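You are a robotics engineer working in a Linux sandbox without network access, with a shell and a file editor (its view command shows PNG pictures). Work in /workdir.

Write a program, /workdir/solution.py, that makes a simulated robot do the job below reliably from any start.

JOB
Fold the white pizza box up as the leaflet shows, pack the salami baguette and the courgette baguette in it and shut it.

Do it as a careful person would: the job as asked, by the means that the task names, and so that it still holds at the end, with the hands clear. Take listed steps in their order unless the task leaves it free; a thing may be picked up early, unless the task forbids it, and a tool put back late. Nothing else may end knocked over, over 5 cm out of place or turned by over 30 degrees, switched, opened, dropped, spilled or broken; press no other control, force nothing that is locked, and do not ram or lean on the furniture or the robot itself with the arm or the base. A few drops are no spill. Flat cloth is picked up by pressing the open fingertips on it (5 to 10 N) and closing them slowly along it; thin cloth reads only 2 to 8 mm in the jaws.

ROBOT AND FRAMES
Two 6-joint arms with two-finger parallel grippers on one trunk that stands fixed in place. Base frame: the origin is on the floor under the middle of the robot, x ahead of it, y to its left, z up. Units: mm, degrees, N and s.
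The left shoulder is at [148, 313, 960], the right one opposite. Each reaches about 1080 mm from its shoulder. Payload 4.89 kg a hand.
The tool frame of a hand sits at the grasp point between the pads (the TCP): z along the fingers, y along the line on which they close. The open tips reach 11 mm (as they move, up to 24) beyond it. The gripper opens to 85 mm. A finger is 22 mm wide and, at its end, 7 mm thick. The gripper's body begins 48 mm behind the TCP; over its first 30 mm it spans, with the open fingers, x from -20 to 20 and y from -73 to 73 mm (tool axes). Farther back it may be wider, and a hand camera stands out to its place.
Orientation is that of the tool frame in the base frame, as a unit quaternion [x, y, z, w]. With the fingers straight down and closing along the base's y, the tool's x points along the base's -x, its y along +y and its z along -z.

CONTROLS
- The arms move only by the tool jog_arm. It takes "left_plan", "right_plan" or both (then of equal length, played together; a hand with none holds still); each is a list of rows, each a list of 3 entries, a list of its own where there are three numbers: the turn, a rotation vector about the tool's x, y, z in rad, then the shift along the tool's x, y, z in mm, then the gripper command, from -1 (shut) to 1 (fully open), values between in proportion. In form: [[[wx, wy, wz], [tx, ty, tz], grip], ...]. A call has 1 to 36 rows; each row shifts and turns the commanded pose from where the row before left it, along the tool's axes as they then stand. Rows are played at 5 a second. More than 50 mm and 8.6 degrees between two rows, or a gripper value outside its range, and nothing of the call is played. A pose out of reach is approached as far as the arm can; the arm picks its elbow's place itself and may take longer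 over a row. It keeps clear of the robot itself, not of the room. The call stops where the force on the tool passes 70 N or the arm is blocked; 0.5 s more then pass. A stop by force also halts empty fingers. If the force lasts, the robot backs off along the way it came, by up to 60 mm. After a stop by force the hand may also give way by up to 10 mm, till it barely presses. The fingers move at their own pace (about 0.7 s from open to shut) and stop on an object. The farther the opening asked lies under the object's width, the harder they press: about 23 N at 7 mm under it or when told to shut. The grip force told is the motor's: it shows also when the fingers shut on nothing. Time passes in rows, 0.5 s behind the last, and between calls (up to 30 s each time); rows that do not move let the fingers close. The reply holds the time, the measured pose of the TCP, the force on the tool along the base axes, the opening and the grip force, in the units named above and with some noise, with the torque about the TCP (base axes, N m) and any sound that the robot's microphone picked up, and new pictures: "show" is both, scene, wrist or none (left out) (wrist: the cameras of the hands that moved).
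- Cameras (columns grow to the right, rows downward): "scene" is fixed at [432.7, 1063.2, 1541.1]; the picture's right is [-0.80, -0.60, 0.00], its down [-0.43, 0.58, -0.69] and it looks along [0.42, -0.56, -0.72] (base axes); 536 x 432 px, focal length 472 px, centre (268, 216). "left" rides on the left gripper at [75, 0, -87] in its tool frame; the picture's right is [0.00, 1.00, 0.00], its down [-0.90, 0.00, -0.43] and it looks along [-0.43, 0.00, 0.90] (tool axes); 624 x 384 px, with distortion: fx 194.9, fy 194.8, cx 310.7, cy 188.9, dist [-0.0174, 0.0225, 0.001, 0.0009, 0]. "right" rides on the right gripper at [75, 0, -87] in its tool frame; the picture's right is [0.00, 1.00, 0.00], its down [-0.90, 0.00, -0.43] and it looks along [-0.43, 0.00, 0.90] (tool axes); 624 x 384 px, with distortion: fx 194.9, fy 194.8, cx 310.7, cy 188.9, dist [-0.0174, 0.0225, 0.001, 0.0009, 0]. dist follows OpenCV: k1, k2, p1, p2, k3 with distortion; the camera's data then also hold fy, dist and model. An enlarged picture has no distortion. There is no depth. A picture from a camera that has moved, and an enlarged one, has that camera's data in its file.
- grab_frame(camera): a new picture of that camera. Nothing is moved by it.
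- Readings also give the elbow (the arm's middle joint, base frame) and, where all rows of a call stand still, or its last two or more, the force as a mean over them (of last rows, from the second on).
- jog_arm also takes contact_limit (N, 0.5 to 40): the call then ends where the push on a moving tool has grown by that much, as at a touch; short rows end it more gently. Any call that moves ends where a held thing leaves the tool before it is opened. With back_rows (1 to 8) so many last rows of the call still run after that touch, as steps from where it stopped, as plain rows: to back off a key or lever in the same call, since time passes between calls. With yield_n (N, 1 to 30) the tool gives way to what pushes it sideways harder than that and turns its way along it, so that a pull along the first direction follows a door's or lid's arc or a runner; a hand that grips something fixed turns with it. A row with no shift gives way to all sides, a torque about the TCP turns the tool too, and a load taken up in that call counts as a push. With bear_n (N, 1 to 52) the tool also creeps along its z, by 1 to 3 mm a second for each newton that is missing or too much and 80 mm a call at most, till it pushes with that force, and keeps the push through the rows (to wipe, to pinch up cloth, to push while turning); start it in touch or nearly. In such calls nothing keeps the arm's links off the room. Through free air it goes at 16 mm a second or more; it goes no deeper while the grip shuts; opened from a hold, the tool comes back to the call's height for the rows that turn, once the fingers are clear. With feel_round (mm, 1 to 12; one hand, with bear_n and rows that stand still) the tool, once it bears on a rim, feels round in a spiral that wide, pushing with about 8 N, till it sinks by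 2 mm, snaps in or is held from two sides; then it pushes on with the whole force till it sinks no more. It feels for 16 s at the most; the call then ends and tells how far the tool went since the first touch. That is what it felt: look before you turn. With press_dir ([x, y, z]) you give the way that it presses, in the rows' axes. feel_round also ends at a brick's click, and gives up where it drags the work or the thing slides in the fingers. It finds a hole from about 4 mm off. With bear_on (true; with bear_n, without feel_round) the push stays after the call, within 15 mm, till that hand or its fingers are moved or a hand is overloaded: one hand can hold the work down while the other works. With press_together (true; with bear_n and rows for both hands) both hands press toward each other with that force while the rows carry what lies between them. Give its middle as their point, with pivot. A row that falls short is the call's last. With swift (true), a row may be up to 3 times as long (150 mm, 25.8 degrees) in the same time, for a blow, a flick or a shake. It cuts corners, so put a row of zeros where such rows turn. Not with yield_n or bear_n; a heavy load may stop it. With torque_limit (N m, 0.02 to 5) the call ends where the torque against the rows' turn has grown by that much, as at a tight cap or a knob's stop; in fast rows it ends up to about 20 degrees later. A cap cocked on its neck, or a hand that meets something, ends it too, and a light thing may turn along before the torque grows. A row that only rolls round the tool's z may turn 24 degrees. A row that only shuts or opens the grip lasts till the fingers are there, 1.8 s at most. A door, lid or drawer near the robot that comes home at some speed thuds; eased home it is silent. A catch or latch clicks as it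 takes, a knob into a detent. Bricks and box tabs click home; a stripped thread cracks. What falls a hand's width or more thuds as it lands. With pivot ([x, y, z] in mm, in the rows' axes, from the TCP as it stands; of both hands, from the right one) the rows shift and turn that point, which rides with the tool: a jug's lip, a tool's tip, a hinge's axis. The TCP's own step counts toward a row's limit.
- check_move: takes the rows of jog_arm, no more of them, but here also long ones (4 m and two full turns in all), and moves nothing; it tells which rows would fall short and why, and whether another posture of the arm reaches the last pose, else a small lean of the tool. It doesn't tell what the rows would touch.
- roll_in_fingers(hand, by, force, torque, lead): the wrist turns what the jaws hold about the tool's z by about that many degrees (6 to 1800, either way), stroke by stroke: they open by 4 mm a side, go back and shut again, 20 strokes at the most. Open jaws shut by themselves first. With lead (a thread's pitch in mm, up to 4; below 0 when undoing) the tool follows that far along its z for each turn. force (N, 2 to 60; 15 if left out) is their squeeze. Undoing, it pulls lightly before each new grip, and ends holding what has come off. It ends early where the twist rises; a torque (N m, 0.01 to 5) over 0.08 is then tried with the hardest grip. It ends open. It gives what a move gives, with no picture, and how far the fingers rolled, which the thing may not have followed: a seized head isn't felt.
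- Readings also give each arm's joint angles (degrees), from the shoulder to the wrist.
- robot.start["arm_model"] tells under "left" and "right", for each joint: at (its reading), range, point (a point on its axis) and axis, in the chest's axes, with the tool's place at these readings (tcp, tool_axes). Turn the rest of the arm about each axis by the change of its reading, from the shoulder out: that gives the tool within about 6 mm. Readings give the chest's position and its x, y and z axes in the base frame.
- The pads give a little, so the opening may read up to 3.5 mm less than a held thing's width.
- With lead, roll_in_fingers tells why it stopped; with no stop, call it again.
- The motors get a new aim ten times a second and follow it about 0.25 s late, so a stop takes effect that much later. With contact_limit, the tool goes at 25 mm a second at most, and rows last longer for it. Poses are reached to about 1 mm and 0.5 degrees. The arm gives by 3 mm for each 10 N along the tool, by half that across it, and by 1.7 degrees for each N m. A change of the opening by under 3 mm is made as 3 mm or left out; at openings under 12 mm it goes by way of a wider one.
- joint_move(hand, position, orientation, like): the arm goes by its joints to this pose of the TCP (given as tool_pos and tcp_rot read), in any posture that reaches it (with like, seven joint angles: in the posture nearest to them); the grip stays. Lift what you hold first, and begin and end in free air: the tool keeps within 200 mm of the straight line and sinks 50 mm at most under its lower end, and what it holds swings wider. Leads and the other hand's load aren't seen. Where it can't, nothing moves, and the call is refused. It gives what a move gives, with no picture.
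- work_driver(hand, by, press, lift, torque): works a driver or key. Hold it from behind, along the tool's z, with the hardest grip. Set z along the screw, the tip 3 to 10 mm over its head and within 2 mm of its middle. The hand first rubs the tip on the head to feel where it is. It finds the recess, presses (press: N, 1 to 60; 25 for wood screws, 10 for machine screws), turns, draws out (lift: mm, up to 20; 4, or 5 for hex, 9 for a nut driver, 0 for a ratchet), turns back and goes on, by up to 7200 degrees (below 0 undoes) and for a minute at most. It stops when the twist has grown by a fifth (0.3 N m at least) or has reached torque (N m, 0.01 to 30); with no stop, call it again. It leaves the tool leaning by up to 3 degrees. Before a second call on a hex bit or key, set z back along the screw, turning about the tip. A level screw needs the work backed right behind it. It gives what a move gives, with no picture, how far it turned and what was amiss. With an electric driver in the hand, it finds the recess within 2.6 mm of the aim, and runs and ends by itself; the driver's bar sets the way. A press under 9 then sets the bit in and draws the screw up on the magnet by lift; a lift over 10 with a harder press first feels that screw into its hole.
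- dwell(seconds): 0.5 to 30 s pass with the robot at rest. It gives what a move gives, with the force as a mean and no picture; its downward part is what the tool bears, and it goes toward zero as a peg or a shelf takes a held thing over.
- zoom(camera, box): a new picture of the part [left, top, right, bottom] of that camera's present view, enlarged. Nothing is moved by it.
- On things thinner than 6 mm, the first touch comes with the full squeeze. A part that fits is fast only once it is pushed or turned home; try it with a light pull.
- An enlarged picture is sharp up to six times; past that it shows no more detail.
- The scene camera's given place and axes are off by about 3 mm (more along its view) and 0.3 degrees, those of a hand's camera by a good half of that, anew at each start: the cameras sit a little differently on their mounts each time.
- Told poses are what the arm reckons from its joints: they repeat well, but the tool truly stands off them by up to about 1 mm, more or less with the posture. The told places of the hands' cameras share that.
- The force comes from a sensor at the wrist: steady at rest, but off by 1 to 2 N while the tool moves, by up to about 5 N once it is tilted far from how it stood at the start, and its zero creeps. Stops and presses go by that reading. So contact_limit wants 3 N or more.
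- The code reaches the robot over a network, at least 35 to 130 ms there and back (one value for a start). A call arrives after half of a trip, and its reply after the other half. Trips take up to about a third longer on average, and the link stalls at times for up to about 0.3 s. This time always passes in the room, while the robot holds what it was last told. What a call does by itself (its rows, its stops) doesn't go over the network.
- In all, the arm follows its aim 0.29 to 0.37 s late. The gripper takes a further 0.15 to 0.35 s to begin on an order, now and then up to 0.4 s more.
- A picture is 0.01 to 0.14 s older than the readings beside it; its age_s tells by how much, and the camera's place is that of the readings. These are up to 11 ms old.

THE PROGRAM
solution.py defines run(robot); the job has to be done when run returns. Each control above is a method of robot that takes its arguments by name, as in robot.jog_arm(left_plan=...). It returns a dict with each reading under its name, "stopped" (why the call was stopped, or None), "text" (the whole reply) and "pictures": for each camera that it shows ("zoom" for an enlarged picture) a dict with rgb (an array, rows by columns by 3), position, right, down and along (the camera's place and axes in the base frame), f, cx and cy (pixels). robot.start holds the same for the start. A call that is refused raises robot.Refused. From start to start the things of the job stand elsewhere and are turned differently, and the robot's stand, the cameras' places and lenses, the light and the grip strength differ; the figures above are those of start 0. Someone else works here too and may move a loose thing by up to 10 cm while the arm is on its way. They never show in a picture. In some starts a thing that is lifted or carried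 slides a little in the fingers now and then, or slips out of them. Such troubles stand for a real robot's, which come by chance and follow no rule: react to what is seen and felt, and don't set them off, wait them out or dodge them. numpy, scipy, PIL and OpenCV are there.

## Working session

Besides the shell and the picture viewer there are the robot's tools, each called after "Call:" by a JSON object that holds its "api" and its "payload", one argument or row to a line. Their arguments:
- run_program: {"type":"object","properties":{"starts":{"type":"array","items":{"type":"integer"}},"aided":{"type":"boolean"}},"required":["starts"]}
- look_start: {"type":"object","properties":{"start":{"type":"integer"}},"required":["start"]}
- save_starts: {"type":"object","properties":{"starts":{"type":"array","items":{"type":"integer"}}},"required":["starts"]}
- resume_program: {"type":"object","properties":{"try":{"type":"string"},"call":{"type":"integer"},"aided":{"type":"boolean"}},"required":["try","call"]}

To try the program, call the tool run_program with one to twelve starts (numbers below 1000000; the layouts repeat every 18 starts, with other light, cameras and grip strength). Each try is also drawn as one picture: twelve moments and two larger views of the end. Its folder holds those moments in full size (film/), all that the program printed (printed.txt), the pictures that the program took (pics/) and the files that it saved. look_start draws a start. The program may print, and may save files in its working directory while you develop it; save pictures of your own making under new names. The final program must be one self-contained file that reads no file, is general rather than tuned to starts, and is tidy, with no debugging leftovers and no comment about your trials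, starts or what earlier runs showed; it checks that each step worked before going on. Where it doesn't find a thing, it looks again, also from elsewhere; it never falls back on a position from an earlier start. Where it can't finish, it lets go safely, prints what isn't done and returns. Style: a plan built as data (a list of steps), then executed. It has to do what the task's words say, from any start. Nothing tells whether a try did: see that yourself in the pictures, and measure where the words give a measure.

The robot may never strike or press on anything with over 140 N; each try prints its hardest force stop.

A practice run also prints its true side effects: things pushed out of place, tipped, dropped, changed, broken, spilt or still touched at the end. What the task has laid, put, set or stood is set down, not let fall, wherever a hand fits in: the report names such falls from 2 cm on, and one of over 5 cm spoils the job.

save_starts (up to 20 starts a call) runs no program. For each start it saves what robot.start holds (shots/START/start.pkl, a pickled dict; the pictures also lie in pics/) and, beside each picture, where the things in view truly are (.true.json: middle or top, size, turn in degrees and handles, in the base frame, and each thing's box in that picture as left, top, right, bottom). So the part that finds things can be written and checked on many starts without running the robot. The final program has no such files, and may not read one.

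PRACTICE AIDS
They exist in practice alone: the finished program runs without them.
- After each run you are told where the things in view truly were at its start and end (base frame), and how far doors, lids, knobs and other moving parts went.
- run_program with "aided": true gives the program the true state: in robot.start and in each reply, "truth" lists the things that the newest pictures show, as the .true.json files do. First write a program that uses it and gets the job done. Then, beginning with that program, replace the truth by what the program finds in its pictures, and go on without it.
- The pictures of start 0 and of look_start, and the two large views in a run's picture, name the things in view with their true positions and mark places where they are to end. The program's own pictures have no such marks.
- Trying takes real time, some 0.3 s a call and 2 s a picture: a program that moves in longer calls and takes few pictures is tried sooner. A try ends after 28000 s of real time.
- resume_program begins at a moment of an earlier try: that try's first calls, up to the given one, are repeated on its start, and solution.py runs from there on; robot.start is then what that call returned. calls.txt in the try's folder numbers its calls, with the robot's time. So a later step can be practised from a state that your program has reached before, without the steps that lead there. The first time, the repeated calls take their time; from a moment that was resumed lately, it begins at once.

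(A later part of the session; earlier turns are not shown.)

```bash
cd /workdir; cat dev/ops.py
```

```text
def sind(a): return np.sin(np.radians(a))
def cosd(a): return np.cos(np.radians(a))
def hold(n): return [(None,None)]*n
def pt(M,p): return M[:3,:3]@np.asarray(p,float)+M[:3,3]
def yawof(M): return np.degrees(np.arctan2(M[1,0],M[0,0]))
def drag(b,d,at_=(0,0,3),w=60,press=6):
    B=boxframe(b); R=rot(Z,yawof(B))@DOWN
    M=at(R,pt(B,at_),[0,0,tip(w)])
    b.go([(up(M,60),w),(up(M,4),w),(up(M,-press),w,3),(T(p=[d[0],d[1],-press])@M,w,4),(T(p=[d[0],d[1],60])@M,w,20)])
def panel(F,th,r,v=0,sg=1,w=3,rel=0):
    """tool along the flap standing at th, fingertips r from the hinge"""
    return scis(F,th-90+rel,w,r*cosd(th),1.5+r*sind(th),v,sg,'C')
def take(b,F,sg,v=0,L=48,ov=30,t=40,th0=0,h=0):
    """face grip on a flap whose edge is free underneath; h: extra height of the edge"""
    a=t-th0; w=ov*np.tan(np.radians(a))+14
    e=np.array([L*cosd(th0),L*sind(th0)+h]); ez=-np.array([cosd(t),sind(t)]); n=np.array([-sind(t),cosd(t)])
    p=e+ov*ez-4*n
    M=scis(F,t-90,w,p[0],p[1],v,sg,'O')
    P=panel(F,t,L-ov,v,sg)
    b.go([(M@T(p=[0,0,-70]),w),(M@T(p=[0,0,-ov-5]),w),(M,w,10)]+hold(1))
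    snap(b,tag='in')
    q=pt(np.linalg.inv(F),P[:3,3]); 
    Q=P@T(p=[0,0,tip(3)-tip(w)])
    b.go([(Q,w,5),(P,0)]+hold(5)); state(b,'gripped'); snap(b,tag='grip')
def bend(b,F,sg,t0,t1,r=18,v=0,log=0):
    for t in (list(np.arange(t0,t1,log*np.sign(t1-t0)))[1:] if log else [])+[t1]:
        b.go([(panel(F,x,r,v,sg),0) for x in np.linspace(t0,t,int(abs(t-t0)/4)+2)[1:]]); t0=t
        if log: state(b,' bent %d'%t); print('   ',b.last['left_torque'],b.last['left_gripper_force'])
def letgo(b,w=30,back=60,h='left'):
    b.go([(None,w)]+hold(3)+[(b.cmd[h]@T(p=[0,0,-back]),w,15)],h=h)
def grab(b,F,sg,t,v=0,r=18,w=25):
    P=panel(F,t,r,v,sg)
    b.go([(P@T(p=[0,0,-70]),w),(P,w,15),(P,0)]+hold(4))
def crease(b,F,sg,t0,t1,wait,v=0,r=18):
    bend(b,F,sg,t0,t1,r=r,v=v)
    if wait: b.force(t=wait)
    state(b,' top'); bend(b,F,sg,t1,0.6*t1,r=r,v=v)
def planar(x,y,yaw): return T(rot(Z,yaw),[x,y,740])
def carry(b,B0,B1,lift=1):
    G=np.linalg.inv(B0)@b.cmd['left']; y0,y1=yawof(B0),yawof(B1)
    n=int(max(abs(y1-y0)/3,np.linalg.norm(B1[:3,3]-B0[:3,3])/10))+1
    way=[(up(planar(*(B0[:2,3]+(B1[:2,3]-B0[:2,3])*i/n),y0+(y1-y0)*i/n),lift)@G,None) for i in range(n+1)]
    b.go(way+[(B1@G,None)])
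def side(B,x): return flapframe(B,[91.5*x,0,0],X*x)
def vise(B,x=-20,y=-168,w=3):
    return B@at(rot(X,90)@DOWN,[x,y,1.5],[0,0,tip(w)])
def earpose(B,x,y,side_deg,ang,s=36,r=24,w=3):
    a=np.array([x*cosd(side_deg),0,sind(side_deg)]); n=np.array([-x*sind(side_deg),0,cosd(side_deg)])
    e=cosd(ang)*y*Y+sind(ang)*n
    R=np.stack([x*e,np.cross(-a,x*e),-a],1)
    return B@at(R,np.array([x*91.5,y*93.2,1.5])+r*a+s*e,[0,0,tip(w)])
def ear(b,x,y,top=152,wait=10,a0=-13):
    B=boxframe(b); sd=88
    P=lambda a:earpose(B,x,y,sd,a,s=44,r=28)
    back=T(p=[0,0,-50])
    b.go([(P(a0)@back,26),(P(a0),26,15),(None,0)]+hold(3)+[(P(a),0) for a in np.linspace(a0,top,24)],turn=8)
    b.force(t=wait); state(b,' top')
    b.go([(P(a),0) for a in np.linspace(top,90,9)]+[(None,14)]+hold(3)+[(P(90)@back,14,15)],turn=8); state(b,'ear')
def chain(F,f,t1,t2,r=14,v=0,sg=-1,w=3,dz=0):
    """tool on the inner wall, fingertips r from its crease"""
    p=np.array([0,1.5+dz])
    for L,a in ((47.8,f),(6.7,f+t1),(r,f+t1+t2)): p=p+L*np.array([cosd(a),sind(a)])
    return scis(F,f+t1+t2-90,w,p[0],p[1],v,sg,'C')
def front(B): return flapframe(B,[0,-96.5,0],-Y)
def joints(f,t1,t2,rho):
    p=np.array([0,1.5])
    for L,a in ((47.8,f),(6.7,f+t1),(rho,f+t1+t2)): p=p+L*np.array([cosd(a),sind(a)])
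    return p
def thumb(F,f,t1,t2,dip,v,rho=32,gap=0):
    """shut fingers, camera up, tip against the outer face of the inner wall"""
    psi=f+t1+t2; n=np.array([sind(psi),-cosd(psi)])
    ez=np.array([-cosd(dip),-sind(dip)]); ex=np.array([-sind(dip),cosd(dip)])
    k=np.clip(-(n@ex)*4,-1,1)
    tipc=joints(f,t1,t2,rho)+(5.5+gap)*n+4*ez-7*k*ex
    Ez=np.array([ez[0],0,ez[1]]); Ex=-np.array([ex[0],0,ex[1]])
    return F@at(np.stack([Ex,np.cross(Ez,Ex),Ez],1),[tipc[0],v,tipc[1]],[0,0,tip(0)])
def lerp(keys,n):
    out=[]
    for a,c,m in zip(keys,keys[1:],n):
        out+=[(1-u)*np.array(a,float)+u*np.array(c,float) for u in np.linspace(0,1,m+1)[1:]]
    return out
def flatten(b,F,sg,t0,t1,wait,v=0,r=37,w=60):
    def P(t,gap=0):
        if t<90: u,z=48*cosd(t)+1.5,1.5+r*sind(t)
        else: u,z=r*cosd(t)+1.5*sind(t),1.5+r*sind(t)-1.5*cosd(t)
        return scis(F,0,w,u+gap,z,v,sg,'O')
    b.go([(up(P(t0,6),60),w),(P(t0,6),w,15)]+[(P(t),w) for t in np.linspace(t0,t1,22)])
    b.force(t=wait); state(b,' top')
    b.go([(P(t),w) for t in np.linspace(t1,90,10)]+[(P(90,10),w),(up(P(90,10),60),w,15)]); state(b,'flattened')
def roll_front(b,B):
    F=front(B); V=b.cmd['right']
    R=B[:3,:3]@DOWN
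    P=at(R,pt(B,[15,20,3]),[0,0,tip(40)])
    b.go([(up(b.cmd['left'],40),40),(up(P,90),40),(up(P,4),40),(up(P,-6),40,3)]); b.show('press')
    v=-55
    S=thumb(F,0,0,0,0,v,gap=6)
    b.go([(None,30)]+hold(3)+[(V@T(p=[0,0,-60]),30,15),(S@T(p=[0,0,-60]),0),(S,0,15)],h='right')
    K=[(0,0,0,0),(45,5,5,0),(90,5,5,10),(90,40,12,20),(90,76,14,26)]
    for a,c,n in zip(K,K[1:],(12,12,6,6)):
        b.go([(thumb(F,*k,v),0) for k in lerp([a,c],[n])],h='right'); state(b,str(c)); b.show('','right')
    snap_scene(b,F[:3,3],130)
    b.go([(up(P,100),40,20)])
    w=50; v=35
    M=scis(F,-12,w,-38,55,v,-1,'I')
    b.go([(up(M,50),w),(M,w,10),(up(M,-4),w,3)]); b.show('handover'); state(b,'handover')
    b.go([(up(b.cmd['right'],10)@T(p=[0,0,-10]),0,5),(up(b.cmd['right'],10)@T(p=[0,0,-150]),0,20)],h='right'); state(b,'right off'); snap_scene(b,F[:3,3],130)

def tuck(b,B,v=35):
    F=front(B)
    def P(psi,rho=33):
        t1=min(psi-104,85); p=joints(90,t1,psi-90-t1,rho)+1.5*np.array([sind(psi),-cosd(psi)])
        phi=np.interp(psi,[180,225],[-12,0])
        w=np.interp(psi,[180,205],[10,0])+(1.5-p[0])/cosd(phi)
        return scis(F,phi,w,p[0],p[1],v,-1,'I'),w
    for a,c in ((182,205),(205,230),(230,255),(255,270)):
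        b.go([P(x) for x in np.linspace(a,c,6)[1:]]+hold(2)); state(b,'tuck %d'%c); snap(b,box=(200,120,424,320),tag=str(c))
    b.go([(None,0)]+hold(3)); state(b,'shut'); b.show()
    b.go([(up(b.cmd['left'],-2),0),(up(b.cmd['left'],-4),0),(up(b.cmd['left'],-6),0)]); state(b,'down'); b.show(); snap(b,box=(200,120,424,320))
    b.go([(None,40)]+hold(4)); state(b,'open'); snap(b,box=(200,120,424,320))
def thumbF(F,f,dip,v,r=38,gap=0):
    n=np.array([sind(f),-cosd(f)])
    ez=np.array([-cosd(dip),-sind(dip)]); ex=np.array([-sind(dip),cosd(dip)])
    k=np.clip(-(n@ex)*4,-1,1)
    tipc=np.array([0,1.5])+r*np.array([cosd(f),sind(f)])+(5.5+gap)*n+4*ez-7*k*ex
    Ez=np.array([ez[0],0,ez[1]]); Ex=-np.array([ex[0],0,ex[1]])
    return F@at(np.stack([Ex,np.cross(Ez,Ex),Ez],1),[tipc[0],v,tipc[1]],[0,0,tip(0)])
def precrease(b,B,top=135):
    V=b.cmd['right']
    b.go([(None,30)]+hold(3)+[(V@T(p=[0,0,-60]),30,15),(V@T(p=[0,0,-170]),0)],h='right')
    F2=front(B)@T(p=[54.5,0,0]); v=0
    b.go([(up(b.cmd['left'],60),None)])
    take(b,F2,-1,v,L=47.2,ov=26,t=40)
    bend(b,F2,-1,40,top,r=21,v=v); b.force(t=5); state(b,'top')
    bend(b,F2,-1,top,75,r=21,v=v); letgo(b); state(b,'precreased')
def roll2(b,B):
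    F=front(B)
    R=B[:3,:3]@DOWN
    P=at(R,pt(B,[15,20,3]),[0,0,tip(40)])
    b.go([(up(b.cmd['left'],40),40),(up(P,90),40),(up(P,4),40),(up(P,-6),40,3)]); b.show('press')
    v=-55
    S=thumbF(F,0,0,v,gap=6)
    b.go([(S@T(p=[0,0,-80]),0),(S,0,15)]+[(thumbF(F,f,0,v),0) for f in np.linspace(0,91,20)],h='right'); b.force(t=6); state(b,'FW up')
    b.go([(thumbF(F,f,0,v),0) for f in np.linspace(90,45,8)],h='right'); state(b,'FW back'); snap_scene(b,F[:3,3],130)
    K=[(52,3,72,0),(75,6,80,15),(90,8,85,26)]
    b.go([(thumb(F,*K[0],v,gap=30),0,15),(thumb(F,*K[0],v,gap=4),0,10)],h='right')
    for a,c,n in zip(K,K[1:],(8,8)):
        b.go([(thumb(F,*k,v),0) for k in lerp([a,c],[n])],h='right'); state(b,str(c)); b.show('','right')
    snap_scene(b,F[:3,3],130)
    b.go([(up(P,100),40,20)])
    w=48; v=35
    M=scis(F,-12,w,-33,57,v,-1,'I')
    b.go([(up(M,50),w),(M,w,10),(up(M,-4),w,3)]); b.show('handover'); state(b,'handover')
    b.go([(up(b.cmd['right'],10)@T(p=[0,0,-10]),0,5),(up(b.cmd['right'],10)@T(p=[0,0,-150]),0,20)],h='right'); state(b,'right off')
def tuck2(b,B,v=35):
    F=front(B)
    def P(psi,rho=33):
        t1=np.interp(psi,[235,260,270],[13,50,60]); p=joints(90,t1,psi-90-t1,rho)+1.5*np.array([sind(psi),-cosd(psi)])
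        phi=np.interp(psi,[180,225],[-12,0])
        w=np.interp(psi,[180,205],[8,0])+(1.5-p[0])/cosd(phi)
        return scis(F,phi,w,p[0],p[1],v,-1,'I'),w
    for a,c in ((186,205),(205,230),(230,250),(250,270)):
        b.go([P(x) for x in np.linspace(a,c,6)[1:]]+hold(2)); state(b,'tuck %d'%c); snap(b,box=(200,120,424,320),tag=str(c))
    r=b.go([(None,0)]+hold(3)); state(b,'shut'); b.show()
    b.go([(up(b.cmd['left'],-d),0) for d in (2,4,6,8,10)]); state(b,'down'); b.show(); snap(b,box=(200,120,424,320))
    b.go([(None,40)]+hold(4)); state(b,'open'); snap(b,box=(200,120,424,320))
def precrease2(b,B,top=92):
    V=b.cmd['right']
    b.go([(None,30)]+hold(3)+[(V@T(p=[0,0,-60]),30,15),(V@T(p=[0,0,-170]),0)],h='right')
    F2=front(B)@T(p=[54.5,0,0]); v=0
    b.go([(up(b.cmd['left'],60),None)])
    take(b,F2,-1,v,L=47.2,ov=26,t=40)
    bend(b,F2,-1,40,top,r=21,v=v); b.force(t=3); state(b,'top')
    bend(b,F2,-1,top,50,r=21,v=v); letgo(b); state(b,'precreased')
def roll3(b,B):
    F=front(B)
    R=B[:3,:3]@DOWN
    P=at(R,pt(B,[15,20,3]),[0,0,tip(40)])
    b.go([(up(b.cmd['left'],60),40),(up(P,110),40),(up(P,4),40),(up(P,-6),40,3)]); b.show('press')
    v=-55
    K=[(0,0,48,0),(25,6,60,0),(55,8,68,0),(90,10,76,15),(90,13,82,26)]
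    S=thumb(F,*K[0],v,gap=6)
    b.go([(S@T(p=[0,0,-60]),0),(S,0,15)],h='right')
    for a,c,n in zip(K,K[1:],(8,8,10,4)):
        b.go([(thumb(F,*k,v),0) for k in lerp([a,c],[n])],h='right'); state(b,str(c)); b.show('','right')
    snap_scene(b,F[:3,3],130)
    b.go([(up(P,100),40,20)]); state(b,'left off')
    w=48; v=35
    M=scis(F,-12,w,-34,59,v,-1,'I')
    b.go([(up(M,50),w),(M,w,10),(up(M,-5),w,3)]); b.show('handover'); state(b,'handover')
    b.go([(up(b.cmd['right'],10)@T(p=[0,0,-10]),0,5),(up(b.cmd['right'],10)@T(p=[0,0,-150]),0,20)],h='right'); state(b,'right off')
def roll4(b,B,rho=22):
    F=front(B)
    R=B[:3,:3]@DOWN
    P=at(R,pt(B,[15,20,3]),[0,0,tip(40)])
    b.go([(up(b.cmd['left'],60),40),(up(P,110),40),(up(P,4),40),(up(P,-6),40,3)]); b.show('press')
    v=-55
    K=[(0,0,48,0),(25,6,60,0),(55,8,68,0),(93,10,76,15),(94,13,82,26)]
    S=thumb(F,*K[0],v,gap=6,rho=rho)
    b.go([(S@T(p=[0,0,-60]),0),(S,0,15)],h='right')
    for a,c,n in zip(K,K[1:],(8,8,10,4)):
        b.go([(thumb(F,*k,v,rho=rho),0) for k in lerp([a,c],[n])],h='right'); state(b,str(c)); b.show('','right')
    snap_scene(b,F[:3,3],130)
    b.go([(up(P,100),40,20)]); state(b,'left off')
    w=48; v=35
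    M=scis(F,-12,w,-34,59,v,-1,'I')
    b.go([(up(M,50),w),(M,w,10),(up(M,-5),w,3)]); b.show('handover'); state(b,'handover')
    b.go([(up(b.cmd['right'],20)@T(p=[0,0,-20]),0,5)],h='right'); state(b,'right off')
def tuck3(b,B,v=35):
    F=front(B)
    def P(psi,rho=33):
        t1=np.interp(psi,[235,260,270],[13,50,60]); p=joints(90,t1,psi-90-t1,rho)+1.5*np.array([sind(psi),-cosd(psi)])
        phi=np.interp(psi,[180,225],[-12,0])
        w=np.interp(psi,[180,205],[8,0])+(1.5-p[0])/cosd(phi)
        return scis(F,phi,w,p[0],p[1],v,-1,'I'),w
    for a,c in ((186,205),(205,230),(230,250),(250,270)):
        b.go([P(x) for x in np.linspace(a,c,6)[1:]]+hold(2)); state(b,'tuck %d'%c)
    b.go(hold(4)); state(b,'closed'); b.show()
    S=thumb(F,90,90,0,26,-55,rho=-3)
    b.go([(up(S,15),0,10),(up(S,6),0,5)],h='right'); b.show('above','right'); snap_scene(b,F[:3,3],100)
    for d in (0,5,10,15,20):
        r=b.go([(up(S,-d),0,2)]+hold(2),h='right'); state(b,'press %d'%d); b.show('','right'); print(r['text'][-200:] if d==20 else '')
    snap_scene(b,F[:3,3],100)
    b.go([(up(S,15),0,5)],h='right'); state(b,'right up')
    b.go([(None,40)]+hold(4)); state(b,'open'); snap(b,box=(200,120,424,320))
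    b.force(t=10); state(b,'later')
def lidframe(B,a,l=0): return B@about([0,96.5,1.5],X,a)@about([0,145,1.5],X,l)
def wing(Lf,x,y=250): return flapframe(Lf,[87.6*x,y,0],X*x)
def flap(Lf): return flapframe(Lf,[0,328,0],Y)
def seat(b):
    B=boxframe(b); d=T(p=B[:3,0]*55)
    b.go([(d@b.cmd['left'],8.8,10)]+hold(1)); state(b,'shifted')
    B=boxframe(b); F=front(B)
    S=thumb(F,90,90,0,26,-50,rho=-1)
    b.go([(up(S,15),0,10),(up(S,6),0,5),(up(S,-28),0,2)]+hold(2),h='right'); state(b,'pressed'); b.show('','right')
    b.go([(up(S,15),0,5),(up(S,30)@T(p=[0,0,-150]),0,30)],h='right'); state(b,'right up')
def clamp(B,dip=45):
    ez=np.array([0,cosd(dip),-sind(dip)]); ex=np.array([0,-sind(dip),-cosd(dip)])
    return B@at(np.stack([ex,np.cross(ez,ex),ez],1),[-91.5,-47,32],[0,0,tip(3)])
def press_flat(b,F,sg,t0,t1,r,wait,v=0,w=40,give=3):
    def P(t,phi,w,dz=0): return scis(F,phi,w,r*cosd(t)+1.5*sind(t),1.5+r*sind(t)-1.5*cosd(t)-dz,v,sg,'O')
    way=[]
    for k in np.linspace(0,1,11)[1:]:
        ww=3+(w-3)*min(1,1.6*k); way.append((P(t0,(t0-90)*(1-k),ww,give*k),ww))
    b.go(way+hold(1)); state(b,' upright'); b.show()
    b.go([(P(t,0,w,give),w) for t in np.linspace(t0,t1,6)[1:]]); b.force(t=wait); state(b,' top'); b.show(); snap(b,box=(200,120,424,320))
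    b.go([(P(t,0,w),w) for t in np.linspace(t1,115,8)[1:]]); state(b,' back')
def tilted(M,g,w=3):
    return M@about([0,0,tip(w)],Y,g)
def raise_lid(b,B,g=25,top=88):
    sg=1; r=19; t=40; L=39; F=wing(B,-1,265)
    def S(th,w): return tilted(scis(F,t-90,w,r*cosd(th)-1.5*sind(th),1.5+r*sind(th)+1.5*cosd(th),0,sg,'I'),g,w)
    M=S(0,34)
    b.go([(up(M,50)@T(p=[0,0,-40]),34),(up(M,2)@T(p=[0,0,-30]),34),(up(M,2),34,10)]+[(S(th,w),w) for th,w in zip(np.linspace(0,t,8),np.linspace(30,3,8))]+[(None,0)]+hold(4)); state(b,'gripped'); b.show()
    P=lambda a,l:tilted(panel(wing(lidframe(B,a,l),-1,265),t,r,0,sg),g)
    b.go([(P(a,min(a/2,10)),0) for a in np.linspace(0,top,24)[1:]]); state(b,'up'); b.show(); print(b.last['left_joint angles'])
    b.go([(P(a,np.interp(a,[48,top],[3,10])),0) for a in np.linspace(top,48,10)[1:]]); letgo(b); state(b,'raised')
def fold(b,Ff,sg,L,r,top,wait,t=45,a0=55,a1=15,a2=22):
    def S(F,th,w): return scis(F,t-90,w,r*cosd(th)-1.5*sind(th),1.5+r*sind(th)+1.5*cosd(th),0,sg,'I')
    w=(L+8-r)/sind(t); R=S(Ff(a1),0,w)[:3,:3]
    Q=lambda a:at(R,pt(Ff(a),[r,0,3]),[0,-sg*w/2,tip(w)])
    b.go([(up(Q(a0),30),w)]+[(Q(a),w) for a in np.linspace(a0,a1,9)]); state(b,' down'); b.show(); snap(b,tag='down')
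    F=Ff(a1)
    b.go([(S(F,th,x),x) for th,x in zip(np.linspace(0,t,8),np.linspace((L-r)*sind(t)+3,3,8))]+[(None,0)]+hold(4)); state(b,' gripped'); b.show(); snap(b,tag='grip')
    b.go([(panel(Ff(a),th,r,0,sg),0) for th,a in zip(np.linspace(t,top,28),np.linspace(a1,a2,28))]); b.force(t=wait); state(b,' top'); b.show(); snap(b,tag='top')
    bend(b,Ff(a2),sg,top,92,r=r); letgo(b,w=20); state(b,'folded')
def slide(b,B,d):
    b.go([(T(p=d)@b.cmd['right'],None,10)],h='right'); return T(p=d)@B
def shift(b,B0,B1,h='right'):
    G=np.linalg.inv(B0)@b.cmd[h]; y0,y1=yawof(B0),yawof(B1)
    n=int(max(abs(y1-y0)/2,np.linalg.norm(B1[:3,3]-B0[:3,3])/10))+1
    b.go([(planar(*(B0[:2,3]+(B1[:2,3]-B0[:2,3])*i/n),y0+(y1-y0)*i/n)@G,None) for i in range(1,n+1)],h=h); return B1
def catch(b,Ff,sg,L,r,t=45,a0=35,a1=15):
    def S(F,th,w): return scis(F,t-90,w,r*cosd(th)-1.5*sind(th),1.5+r*sind(th)+1.5*cosd(th),0,sg,'I')
    w=(L+8-r)/sind(t); R=S(Ff(a1),0,w)[:3,:3]
    Q=lambda a:at(R,pt(Ff(a),[r,0,3]),[0,-sg*w/2,tip(w)])
    b.go([(up(Q(a0),20),w)]+[(Q(a),w) for a in np.linspace(a0,a1,7)]); state(b,' down'); b.show(); snap(b,tag='down')
    F=Ff(a1)
    b.go([(S(F,th,x),x) for th,x in zip(np.linspace(0,t,8),np.linspace((L-r)*sind(t)+3,3,8))]+[(None,0)]+hold(4)); state(b,' gripped'); b.show(); snap(b,tag='grip')
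def overbend(b,Ff,sg,r,t,top,wait,a1,a2):
    b.go([(panel(Ff(a),th,r,0,sg),0) for th,a in zip(np.linspace(t,top,28),np.interp(np.arange(28),[0,14],[a1,a2]))]); b.force(t=wait); state(b,' top'); b.show(); print(b.last['left_torque'],b.last['left_joint angles']); snap(b,tag='top')
    bend(b,Ff(a2),sg,top,94,r=r)
def catch(b,Ff,sg,L,r,t=45,a0=35,a1=15,g=0):
    def S(F,th,w): return tilted(scis(F,t-90,w,r*cosd(th)-1.5*sind(th),1.5+r*sind(th)+1.5*cosd(th),0,sg,'I'),g,w)
    w=(L+8-r)/sind(t); R=S(Ff(a1),0,w)[:3,:3]
    Q=lambda a:at(R,pt(Ff(a),[r,0,3]),[0,-sg*w/2,tip(w)])
    b.go([(up(Q(a0),20),w)]+[(Q(a),w) for a in np.linspace(a0,a1,7)]); state(b,' down'); b.show()
    F=Ff(a1)
    b.go([(S(F,t/3,2*w/3),0),(S(F,t,3),0)]+hold(5)); state(b,' gripped'); b.show()
def raise_lid(b,B,g=25,top=88):
    sg=1; r=17; t=40
    catch(b,lambda a:wing(lidframe(B,a),-1,265),sg,39,r,t=t,a0=10,a1=0.7,g=g)
    P=lambda a,l:tilted(panel(wing(lidframe(B,a,l),-1,265),t,r,0,sg),g)
    b.go([(P(a,min(a/2,10)),0) for a in np.linspace(0,top,24)[1:]]); b.force(t=2); state(b,'up'); b.show()
    b.go([(P(a,np.interp(a,[40,top],[0,10])),0) for a in np.linspace(top,40,10)[1:]]); letgo(b); state(b,'raised')
def press_over(b,Ff,L,th0,top,wait,az,a0=30):
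    R=rot(Z,az)@DOWN
    P=lambda a,th,d:up(at(R,pt(Ff(a),[L*cosd(th),0,1.5+L*sind(th)+1.5*abs(cosd(th))]),[0,0,tip(0)]),-d)
    b.go([(P(a0,th0,-25),0)]+[(P(a,th0,0),0) for a in np.linspace(a0,0,8)]+[(P(0,th0,2),0)]); state(b,' on'); b.show()
    b.go([(P(0,th,2),0) for th in np.linspace(th0,top,16)[1:]]); b.force(t=wait); state(b,' top'); b.show()
    b.go([(P(0,th,1),0) for th in np.linspace(top,.6*top,10)[1:]]+[(P(a,.6*top,0),0) for a in np.linspace(0,a0,6)]+[(P(a0,.6*top,-30),0)]); state(b,'pressed')
```

```bash
cd /workdir; for f in e17 e12 e16 e20 e22 e25; do echo "#--- $f"; cat dev/$f.py; done; cat dev/kin.py; cat dev/rect.py
```

```text
#--- e17
def run(robot):
    b=Bot(robot)
    B=boxframe(b); y=yawof(B); v=-60 if y>0 else 60
    F=side(B,-1); e=pt(F,[48,v,0])
    drag(b,[595-48-e[0],10])
    F=side(boxframe(b),-1); sg=1
    take(b,F,sg,v)
    bend(b,F,sg,40,136,v=v); b.force(t=20); state(b,'top'); print(b.last['left_gripper_force'])
    bend(b,F,sg,136,82,v=v)
    letgo(b); state(b,'released')
#--- e12
def run(robot):
    b=Bot(robot); state(b,'start')
    F=side(boxframe(b),-1); sg=1
    grab(b,F,sg,80); bend(b,F,sg,80,40); b.force(t=10); state(b,'low'); bend(b,F,sg,40,70); letgo(b); state(b,'after reverse')
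    F=side(boxframe(b),-1); t=b.truth['left side']['now']
    grab(b,F,sg,t); crease(b,F,sg,t,136,15)
    B1=planar(660,525,-30); carry(b,boxframe(b),B1); letgo(b); state(b,'carried')
    b.go([(up(b.cmd['left'],100),None)])
    B=boxframe(b); V=vise(B)
    b.go([(up(V@T(p=[0,0,-90]),100),40),(V@T(p=[0,0,-70]),40),(V,40,15),(V,0)]+hold(4),h='right'); b.show('vise','right'); state(b,'vise')
    Bt=B@about([-91.5,0,0],Y,-10)
    b.go([(vise(Bt),0)],h='right',turn=2.5); state(b,'rolled')
    h=pt(Bt,[91.5,0,0])
    F=flapframe(B,[91.5-2.8,0,h[2]-740],X); sg=-1
    take(b,F,sg,0,t=45,th0=10); b.show('take')
    b.go([(V,30)]+hold(3),h='right')
    F=side(B,1)
    b.go([(panel(F,45,18,0,sg),0,8)]); state(b,'lowered')
    crease(b,F,sg,45,136,15); letgo(b); state(b,'far done')
    snap_scene(b,B[:3,3],300)
#--- e16
def run(robot):
    b=Bot(robot); state(b,'start')
    for x,y in ((1,-1),(1,1),(-1,1),(-1,-1)): ear(b,x,y)
    B=boxframe(b)
    roll_front(b,B)
    tuck(b,B)
#--- e20
def run(robot):
    b=Bot(robot); state(b,'start')
    precrease2(b,boxframe(b))
    B=boxframe(b)
    roll4(b,B)
    tuck3(b,B)
#--- e22
def run(robot):
    b=Bot(robot); b.grip['left']=8.8; b.grip['right']=0; state(b,'start')
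    seat(b)
    b.go([(up(b.cmd['left'],1),0)]+hold(3))
    B1=planar(672,450,0); carry(b,boxframe(b),B1); letgo(b); state(b,'carried')
    b.go([(up(b.cmd['left'],80),None)])
    B=boxframe(b); C=clamp(B)
    b.go([(up(b.cmd['left'],0)@T(p=[0,0,0]),None),(T(p=[-60,200,0])@b.cmd['left'],None)])
    b.go([(up(C,60)@T(p=[0,0,-40]),30),(up(C,30),30),(C,30,10),(C,0)]+hold(4),h='right'); b.show('clamp','right'); state(b,'clamped')
    sg=1; r=21
    take(b,wing(B,-1),sg,0,L=39,ov=39-r,t=40)
    for a0,a1 in ((0,30),(30,60),(60,88)):
        b.go([(panel(wing(lidframe(B,a,min(a/2,8)),-1),40,r,0,sg),0) for a in np.linspace(a0,a1,8)[1:]]); state(b,'lid %d'%a1); b.show(); b.show('','right')
    snap_scene(b,B[:3,3],300)
    for a0,a1 in ((88,45),(45,0)):
        b.go([(panel(wing(lidframe(B,a,np.interp(a,[0,15,45,88],[0,-5,0,8])),-1),40,r,0,sg),0) for a in np.linspace(a0,a1,10)[1:]]); state(b,'lid %d'%a1); b.show(); b.show('','right')
    F=wing(B,-1)
    bend(b,F,sg,40,136,r=r); state(b,'bent'); b.show()
    press_flat(b,F,sg,136,160,r,12)
    b.go([(T(p=[-15,0,5])@b.cmd['left'],None,5),(T(p=[-25,0,200])@b.cmd['left'],None,15)]); state(b,'free')
    snap_scene(b,B[:3,3],300)
#--- e25
def run(robot):
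    b=Bot(robot); b.grip['right']=0; state(b,'start')
    b.go([(up(b.cmd['left'],80),None)])
    B=boxframe(b); C=clamp(B)
    b.go([(T(p=[-60,200,0])@b.cmd['left'],None)])
    b.go([(up(C,60)@T(p=[0,0,-40]),30),(up(C,30),30),(C,30,10),(C,0)]+hold(4),h='right'); b.show('clamp','right'); state(b,'clamped')
    B=shift(b,B,planar(680,460,0))
    raise_lid(b,B)
    Ff=lambda a:wing(lidframe(B,a),-1,260)
    catch(b,Ff,1,39,19,a1=14); overbend(b,Ff,1,19,45,143,6,14,25); letgo(b,w=20); state(b,'near done')
    B=shift(b,B,planar(670,450,10))
    b.go([(up(b.cmd['left'],40),None)])
    Ff=lambda a:wing(lidframe(B,a),1,275)
    catch(b,Ff,-1,39,19,t=55,a1=12); overbend(b,Ff,-1,19,55,143,6,12,25); letgo(b,w=20); state(b,'far done')
    b.go([(up(b.cmd['left'],60),None)])
    Ff=lambda a:flap(lidframe(B,a))
    catch(b,Ff,1,42,20,t=50,a1=10)
    b.go([(None,30)]+hold(3)+[(up(b.cmd['right'],40),30,10),(up(b.cmd['right'],80)@T(p=[0,0,-150]),30)],h='right')
    B=shift(b,B,planar(715,470,15),'left'); state(b,'turned')
    overbend(b,Ff,1,20,50,143,6,10,2)
    B=shift(b,B,planar(715,470,0),'left'); state(b,'turned')
    b.go([(panel(Ff(a),86,20,0,1),0) for a in np.linspace(2,20,6)]); letgo(b,w=20); state(b,'flap done')
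    snap_scene(b,B[:3,3],300)
    B=boxframe(b)
    press_over(b,lambda a:flap(lidframe(B,a)),42,85,166,10,90)
    B=boxframe(b)
    press_over(b,lambda a:wing(lidframe(B,a),-1,260),39,85,155,10,0)
    B=boxframe(b)
    press_over(b,lambda a:wing(lidframe(B,a),1,260),39,85,155,10,0)
    snap_scene(b,B[:3,3],300)
import numpy as np, pickle
from scipy.spatial.transform import Rotation as Rot
exec(open('/workdir/dev/lib0.py').read())
S0=pickle.load(open('/workdir/shots/0/start.pkl','rb'))
IDX=[0,1,3,4,5,6]
class Arm:
    def __init__(s,h):
        m=S0['arm_model'][h]
        s.at=np.array(m['at'])[IDX]; s.P=np.array(m['point'])[IDX]+[0,0,960]; s.A=np.array(m['axis'])[IDX]
        s.rng=np.array(m['range'])[IDX]
        s.M=T(np.array(m['tool_axes']).T,np.array(m['tcp'])+[0,0,960])
    def fk(s,q):
        G=np.eye(4); P=[];A=[]
        for i in range(6):
            P.append(G[:3,:3]@s.P[i]+G[:3,3]); A.append(G[:3,:3]@s.A[i])
            G=G@about(s.P[i],s.A[i],q[i]-s.at[i])
        return G@s.M,np.array(P),np.array(A)
    def ik(s,M,q=None,it=60):
        q=s.at.copy() if q is None else np.array(q,float)
        for _ in range(it):
            C,P,A=s.fk(q)
            e=np.r_[M[:3,3]-C[:3,3],200*Rot.from_matrix(M[:3,:3]@C[:3,:3].T).as_rotvec()]
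            if np.linalg.norm(e)<.05: break
            J=np.vstack([np.cross(A,C[:3,3]-P).T,200*A.T])
            dq=J.T@np.linalg.solve(J@J.T+25*np.eye(6),e)
            dq*=min(1,.25/np.abs(dq).max())
            q=np.clip(q+np.degrees(dq),s.rng[:,0],s.rng[:,1])
        return q,np.linalg.norm(e)
exec(open('/workdir/dev/ops.py').read())
L,R=Arm('left'),Arm('right')
def caps(arm,q):
    M,P,A=arm.fk(q); z=M[:3,2]; t=M[:3,3]; c=t-242*z
    a5=(c-P[4]); a5/=np.linalg.norm(a5); a4=P[4]-P[3]; a4/=np.linalg.norm(a4)
    return [('upper',P[1],P[2]+(P[1]-P[0]),55),('fore',P[2],P[3],45),('w1',P[3]-40*a4,P[4],45),('w2',P[4]-50*a5,c,45),('w3',c-50*z,t-130*z,42),('body',t-130*z,t-75*z,40),('cam',pt(M,[76,-8,-102]),pt(M,[76,8,-102]),20)]
def pts(cs): return [(n,np.linspace(a,b,12),r) for n,a,b,r in cs]
def gap(c1,c2):
    return min((np.linalg.norm(p[:,None]-q[None],axis=2).min()-r-s,n,m) for n,p,r in pts(c1) for m,q,s in pts(c2))
def follow(arm,Ms,q=None):
    """IK along poses, from fingers-down home"""
    q=arm.at.copy() if q is None else q; out=[]
    cur=arm.fk(q)[0]
    for M in Ms:
        rv=Rot.from_matrix(cur[:3,:3].T@M[:3,:3]).as_rotvec(); n=int(np.degrees(np.linalg.norm(rv))/20)+1
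        for i in range(1,n+1):
            q,e=arm.ik(T(cur[:3,:3]@Rot.from_rotvec(rv*i/n).as_matrix(),cur[:3,3]+(M[:3,3]-cur[:3,3])*i/n),q)
        cur=M; out.append((q.copy(),e))
    return out
def report(tag,arm,Ms,other=None,q=None):
    o=follow(arm,Ms,q); Q=np.array([a for a,_ in o]); e=max(b for _,b in o)
    low=min((min(a[2],b[2])-r-740,n) for q in Q for n,a,b,r in caps(arm,q)[1:5])
    far=max((max(a[0],b[0])+r,n) for q in Q for n,a,b,r in caps(arm,q)[1:])
    s='%s err %.1f elbow %d..%d J4 %d..%d J5 %d..%d J6 %d..%d low %d %s xmax %d'%(tag,e,Q[:,2].min(),Q[:,2].max(),Q[:,3].min(),Q[:,3].max(),Q[:,4].min(),Q[:,4].max(),Q[:,5].min(),Q[:,5].max(),*low,far[0])
    if other is not None: s+=' gap %d %s/%s'%min(gap(caps(arm,q),other) for q in Q)
    print(s); return Q
import numpy as np, cv2, pickle
from PIL import Image
def project(p,X):
    d=X-p['position']
    z=d@p['along']
    return np.stack([p['cx']+p['f']*(d@p['right'])/z,p['cy']+p['f']*(d@p['down'])/z],-1)
def ray(p,uv):
    d=p['along']+p['right']*(uv[0]-p['cx'])/p['f']+p['down']*(uv[1]-p['cy'])/p['f']
    return d/np.linalg.norm(d)
def mosaic(pics,X):
    out=np.zeros(X.shape[:2]+(3,),np.uint8); best=np.zeros(X.shape[:2])
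    for p in pics:
        uv=project(p,X).astype(np.float32)
        h,w=p['rgb'].shape[:2]
        m=np.minimum(np.minimum(uv[...,0],w-1-uv[...,0]),np.minimum(uv[...,1],h-1-uv[...,1]))
        im=cv2.remap(p['rgb'],uv[...,0]-.5,uv[...,1]-.5,cv2.INTER_CUBIC)
        k=m>best
        out[k]=im[k]; best[k]=m[k]
    return out
if __name__=='__main__':
    zs=pickle.load(open('runs/003_start13/z.pkl','rb'))
    s=pickle.load(open('shots/13/start.pkl','rb'))['pictures']['scene']
    import json
    z0={k:(np.array(v) if isinstance(v,list) else v) for k,v in json.load(open('runs/002_start13/pics/001_zoom.json')).items()}
    c=[(51,148),(333,8),(450,230),(236,423)]
    R=[ray(z0,u) for u in c]
    BL=z0['position']+R[3]*(742-z0['position'][2])/R[3][2]
    BR=z0['position']+R[2]*(742-z0['position'][2])/R[2][2]
    A=np.stack([R[0],-R[1]],1); t=np.linalg.lstsq(A,BL-BR,rcond=None)[0]
    TL=z0['position']+R[0]*t[0];TR=z0['position']+R[1]*t[1]
    print(BL,BR,TL,TR,np.linalg.norm(BL-BR),np.linalg.norm(TL-BL))
    W=1600;H=int(W*np.linalg.norm(TL-BL)/np.linalg.norm(BL-BR))
    u,v=np.meshgrid(np.linspace(0,1,W),np.linspace(0,1,H))
    X=TL+u[...,None]*(TR-TL)+v[...,None]*(BL-TL)
    Image.fromarray(mosaic(zs,X)).save('/tmp/leaf.png')
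    zs=pickle.load(open('runs/003_start13/zb.pkl','rb'))
    a=np.radians(-3.3); ex=np.array([np.cos(a),np.sin(a),0]); ey=np.array([-np.sin(a),np.cos(a),0])
    yy,xx=np.meshgrid(np.arange(400,-230,-1/2.5),np.arange(160,-160,-1/2.5))
    X=np.array([853,483,743])+xx[...,None]*ex+yy[...,None]*ey
    Image.fromarray(mosaic(zs,X)).save('/tmp/blank.png')
```

```bash
cd /workdir; ls runs/033_start15; tail -5 runs/033_start15/calls.txt | cut -c1-200; tail -12 runs/033_start15/printed.txt | cut -c1-300; python3 -c "
import json
t=json.load(open('shots/15/pics/000_scene.true.json'))
for x in t['things']: print(x)
" | cut -c1-420
```

```text
calls.txt
film
film.png
pics
printed.txt
shots.png
solution.py
271 716.5 s dwell
272 716.6 s grab_frame
273 720.7 s jog_arm
274 720.8 s grab_frame
275 720.9 s zoom
 t=669.9 [716.4, 755.6, 775.4] err [0.4, -0.6, 0.1] [-0.1, -0.1, 0.1] F [1.7, 0.6, 2.0] w 0.0 28.5
pressed t=674.1 F [0.8, 1.3, -0.3] w 0.0 [([716.0, 470.0, 741.0], 0.0, 0)] BW=14 FW=89 IW=88 LBE=90 LLW=82 LS=90 L=-2 LF=101 RBE=90 RLW=82 RS=90 WT=91
 on t=679.3 F [0.3, -1.2, 8.9] w 0.0 [([716.0, 473.0, 762.0], 0.0, 12)] BW=12 FW=89 IW=88 LBE=90 LLW=81 LS=90 LF=101 RBE=90 RLW=82 RS=90 WT=91
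 t=679.3 [625.3, 729.8, 804.8] err [0.3, -0.2, 2.1] [0.0, -0.2, 0.1] F [0.3, -1.2, 8.9] w 0.0 29.1
 top t=693.9 F [2.4, 2.1, 3.6] w 0.0 [([714.0, 475.0, 762.0], 0.0, 12)] BW=12 FW=89 IW=88 LBE=90 LLW=158 LS=90 LF=101 RBE=90 RLW=82 RS=90 WT=91
 t=693.9 [664.5, 730.1, 781.5] err [0.8, 0.1, -0.1] [0.0, 0.1, 0.1] F [2.4, 2.1, 3.6] w 0.0 28.8
pressed t=698.1 F [1.0, 1.2, -0.9] w 0.0 [([714.0, 472.0, 741.0], 0.0, 0)] BW=12 FW=89 IW=88 LBE=90 LLW=95 LS=90 L=-1 LF=101 RBE=90 RLW=82 RS=90 WT=91
 on t=701.9 F [2.4, -1.6, 6.5] w 0.0 [([714.0, 475.0, 761.0], 0.0, 12)] BW=12 FW=89 IW=88 LBE=90 LLW=95 LS=90 LF=101 RBE=90 RLW=80 RS=90 WT=91
 t=701.9 [804.1, 732.7, 804.9] err [1.4, -0.1, 2.2] [0.2, -0.1, 0.1] F [2.4, -1.6, 6.5] w 0.0 28.7
 top t=716.5 F [1.0, 1.7, 3.5] w 0.0 [([713.0, 477.0, 761.0], -1.0, 12)] BW=12 FW=89 IW=88 LBE=90 LLW=95 LS=90 LF=101 RBE=90 RLW=159 RS=90 WT=91
 t=716.5 [763.8, 733.1, 781.4] err [-0.2, 0.7, -0.2] [0.1, 0.1, 0.1] F [1.0, 1.7, 3.5] w 0.0 28.5
pressed t=720.7 F [1.6, 0.8, -0.8] w 0.0 [([714.0, 475.0, 741.0], -1.0, 0)] BW=12 FW=89 IW=88 LBE=90 LLW=95 LS=90 L=-2 LF=101 RBE=90 RLW=95 RS=90 WT=91
{'name': 'white pizza box', 'centre': [757.0, 511.0, 741.0], 'size': [183.0, 193.0, 3.0], 'yaw': -10.0, 'tilt': 0, 'foot_top_z': [740.0, 743.0], 'box': [210, 199, 295, 256]}
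{'name': 'salami baguette', 'centre': [891.0, 214.0, 763.0], 'size': [132.0, 50.0, 22.0], 'yaw': 115.0, 'tilt': 0, 'foot_top_z': [752.0, 774.0], 'box': [330, 263, 384, 301]}
{'name': 'white pizza box inside', 'top': [757.0, 513.0, 743.0], 'size': [156.0, 156.0], 'yaw': -10.0}
{'name': 'courgette baguette', 'centre': [804.0, 182.0, 763.0], 'size': [132.0, 50.0, 22.0], 'yaw': 107.0, 'tilt': 0, 'foot_top_z': [752.0, 774.0], 'box': [304, 281, 356, 325]}
{'name': 'white pizza box left side', 'centre': [643.0, 531.0, 741.0], 'moves': 'turns', 'axis': [0.17, 0.99, 0.0], 'pivot': [667.0, 527.0, 741.0], 'now': 0.0, 'shut_open': [90.0, 0.0], 'box': [192, 210, 223, 259]}
{'name': 'white pizza box left front ear', 'centre': [622.0, 411.0, 741.0], 'handles': [[628.0, 387.0, 741.0]], 'moves': 'turns', 'axis': [-0.99, 0.17, 0.0], 'pivot': [626.0, 440.0, 741.0], 'now': -0.0, 'shut_open': [90.0, 0.0], 'box': [204, 256, 226, 275]}
{'name': 'white pizza box left back ear', 'centre': [664.0, 650.0, 741.0], 'handles': [[677.0, 668.0, 741.0]], 'moves': 'turns', 'axis': [0.99, -0.17, 0.0], 'pivot': [658.0, 623.0, 741.0], 'now': 0.0, 'shut_open': [90.0, 0.0], 'box': [191, 198, 209, 212]}
{'name': 'white pizza box front wall', 'centre': [736.0, 392.0, 741.0], 'moves': 'turns', 'axis': [-0.99, 0.17, 0.0], 'pivot': [740.0, 416.0, 741.0], 'now': -0.0, 'shut_open': [90.0, 0.0], 'box': [223, 244, 302, 271]}
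{'name': 'white pizza box back wall', 'centre': [778.0, 630.0, 741.0], 'moves': 'turns', 'axis': [0.99, -0.17, 0.0], 'pivot': [773.0, 607.0, 741.0], 'now': -0.0, 'shut_open': [90.0, 0.0], 'box': [207, 189, 276, 209]}
{'name': 'white pizza box wall top', 'centre': [731.0, 365.0, 741.0], 'moves': 'turns', 'axis': [-0.99, 0.17, 0.0], 'pivot': [732.0, 369.0, 741.0], 'now': -0.0, 'shut_open': [90.0, 0.0], 'box': [228, 257, 300, 271]}
{'name': 'white pizza box left lid wing', 'centre': [694.0, 766.0, 741.0], 'handles': [[683.0, 779.0, 741.0]], 'moves': 'turns', 'axis': [0.17, 0.99, 0.0], 'pivot': [712.0, 759.0, 741.0], 'now': 0.0, 'shut_open': [90.0, 0.0], 'box': [186, 164, 208, 198]}
{'name': 'white pizza box inner wall', 'centre': [727.0, 339.0, 741.0], 'handles': [[724.0, 324.0, 741.0]], 'moves': 'turns', 'axis': [-0.99, 0.17, 0.0], 'pivot': [731.0, 362.0, 741.0], 'now': 0.0, 'shut_open': [90.0, 0.0], 'box': [228, 259, 305, 285]}
{'name': 'white pizza box lid', 'centre': [798.0, 744.0, 741.0], 'moves': 'turns', 'axis': [0.99, -0.17, 0.0], 'pivot': [782.0, 654.0, 741.0], 'now': 0.0, 'shut_open': [90.0, 0.0], 'box': [198, 155, 270, 198]}
```

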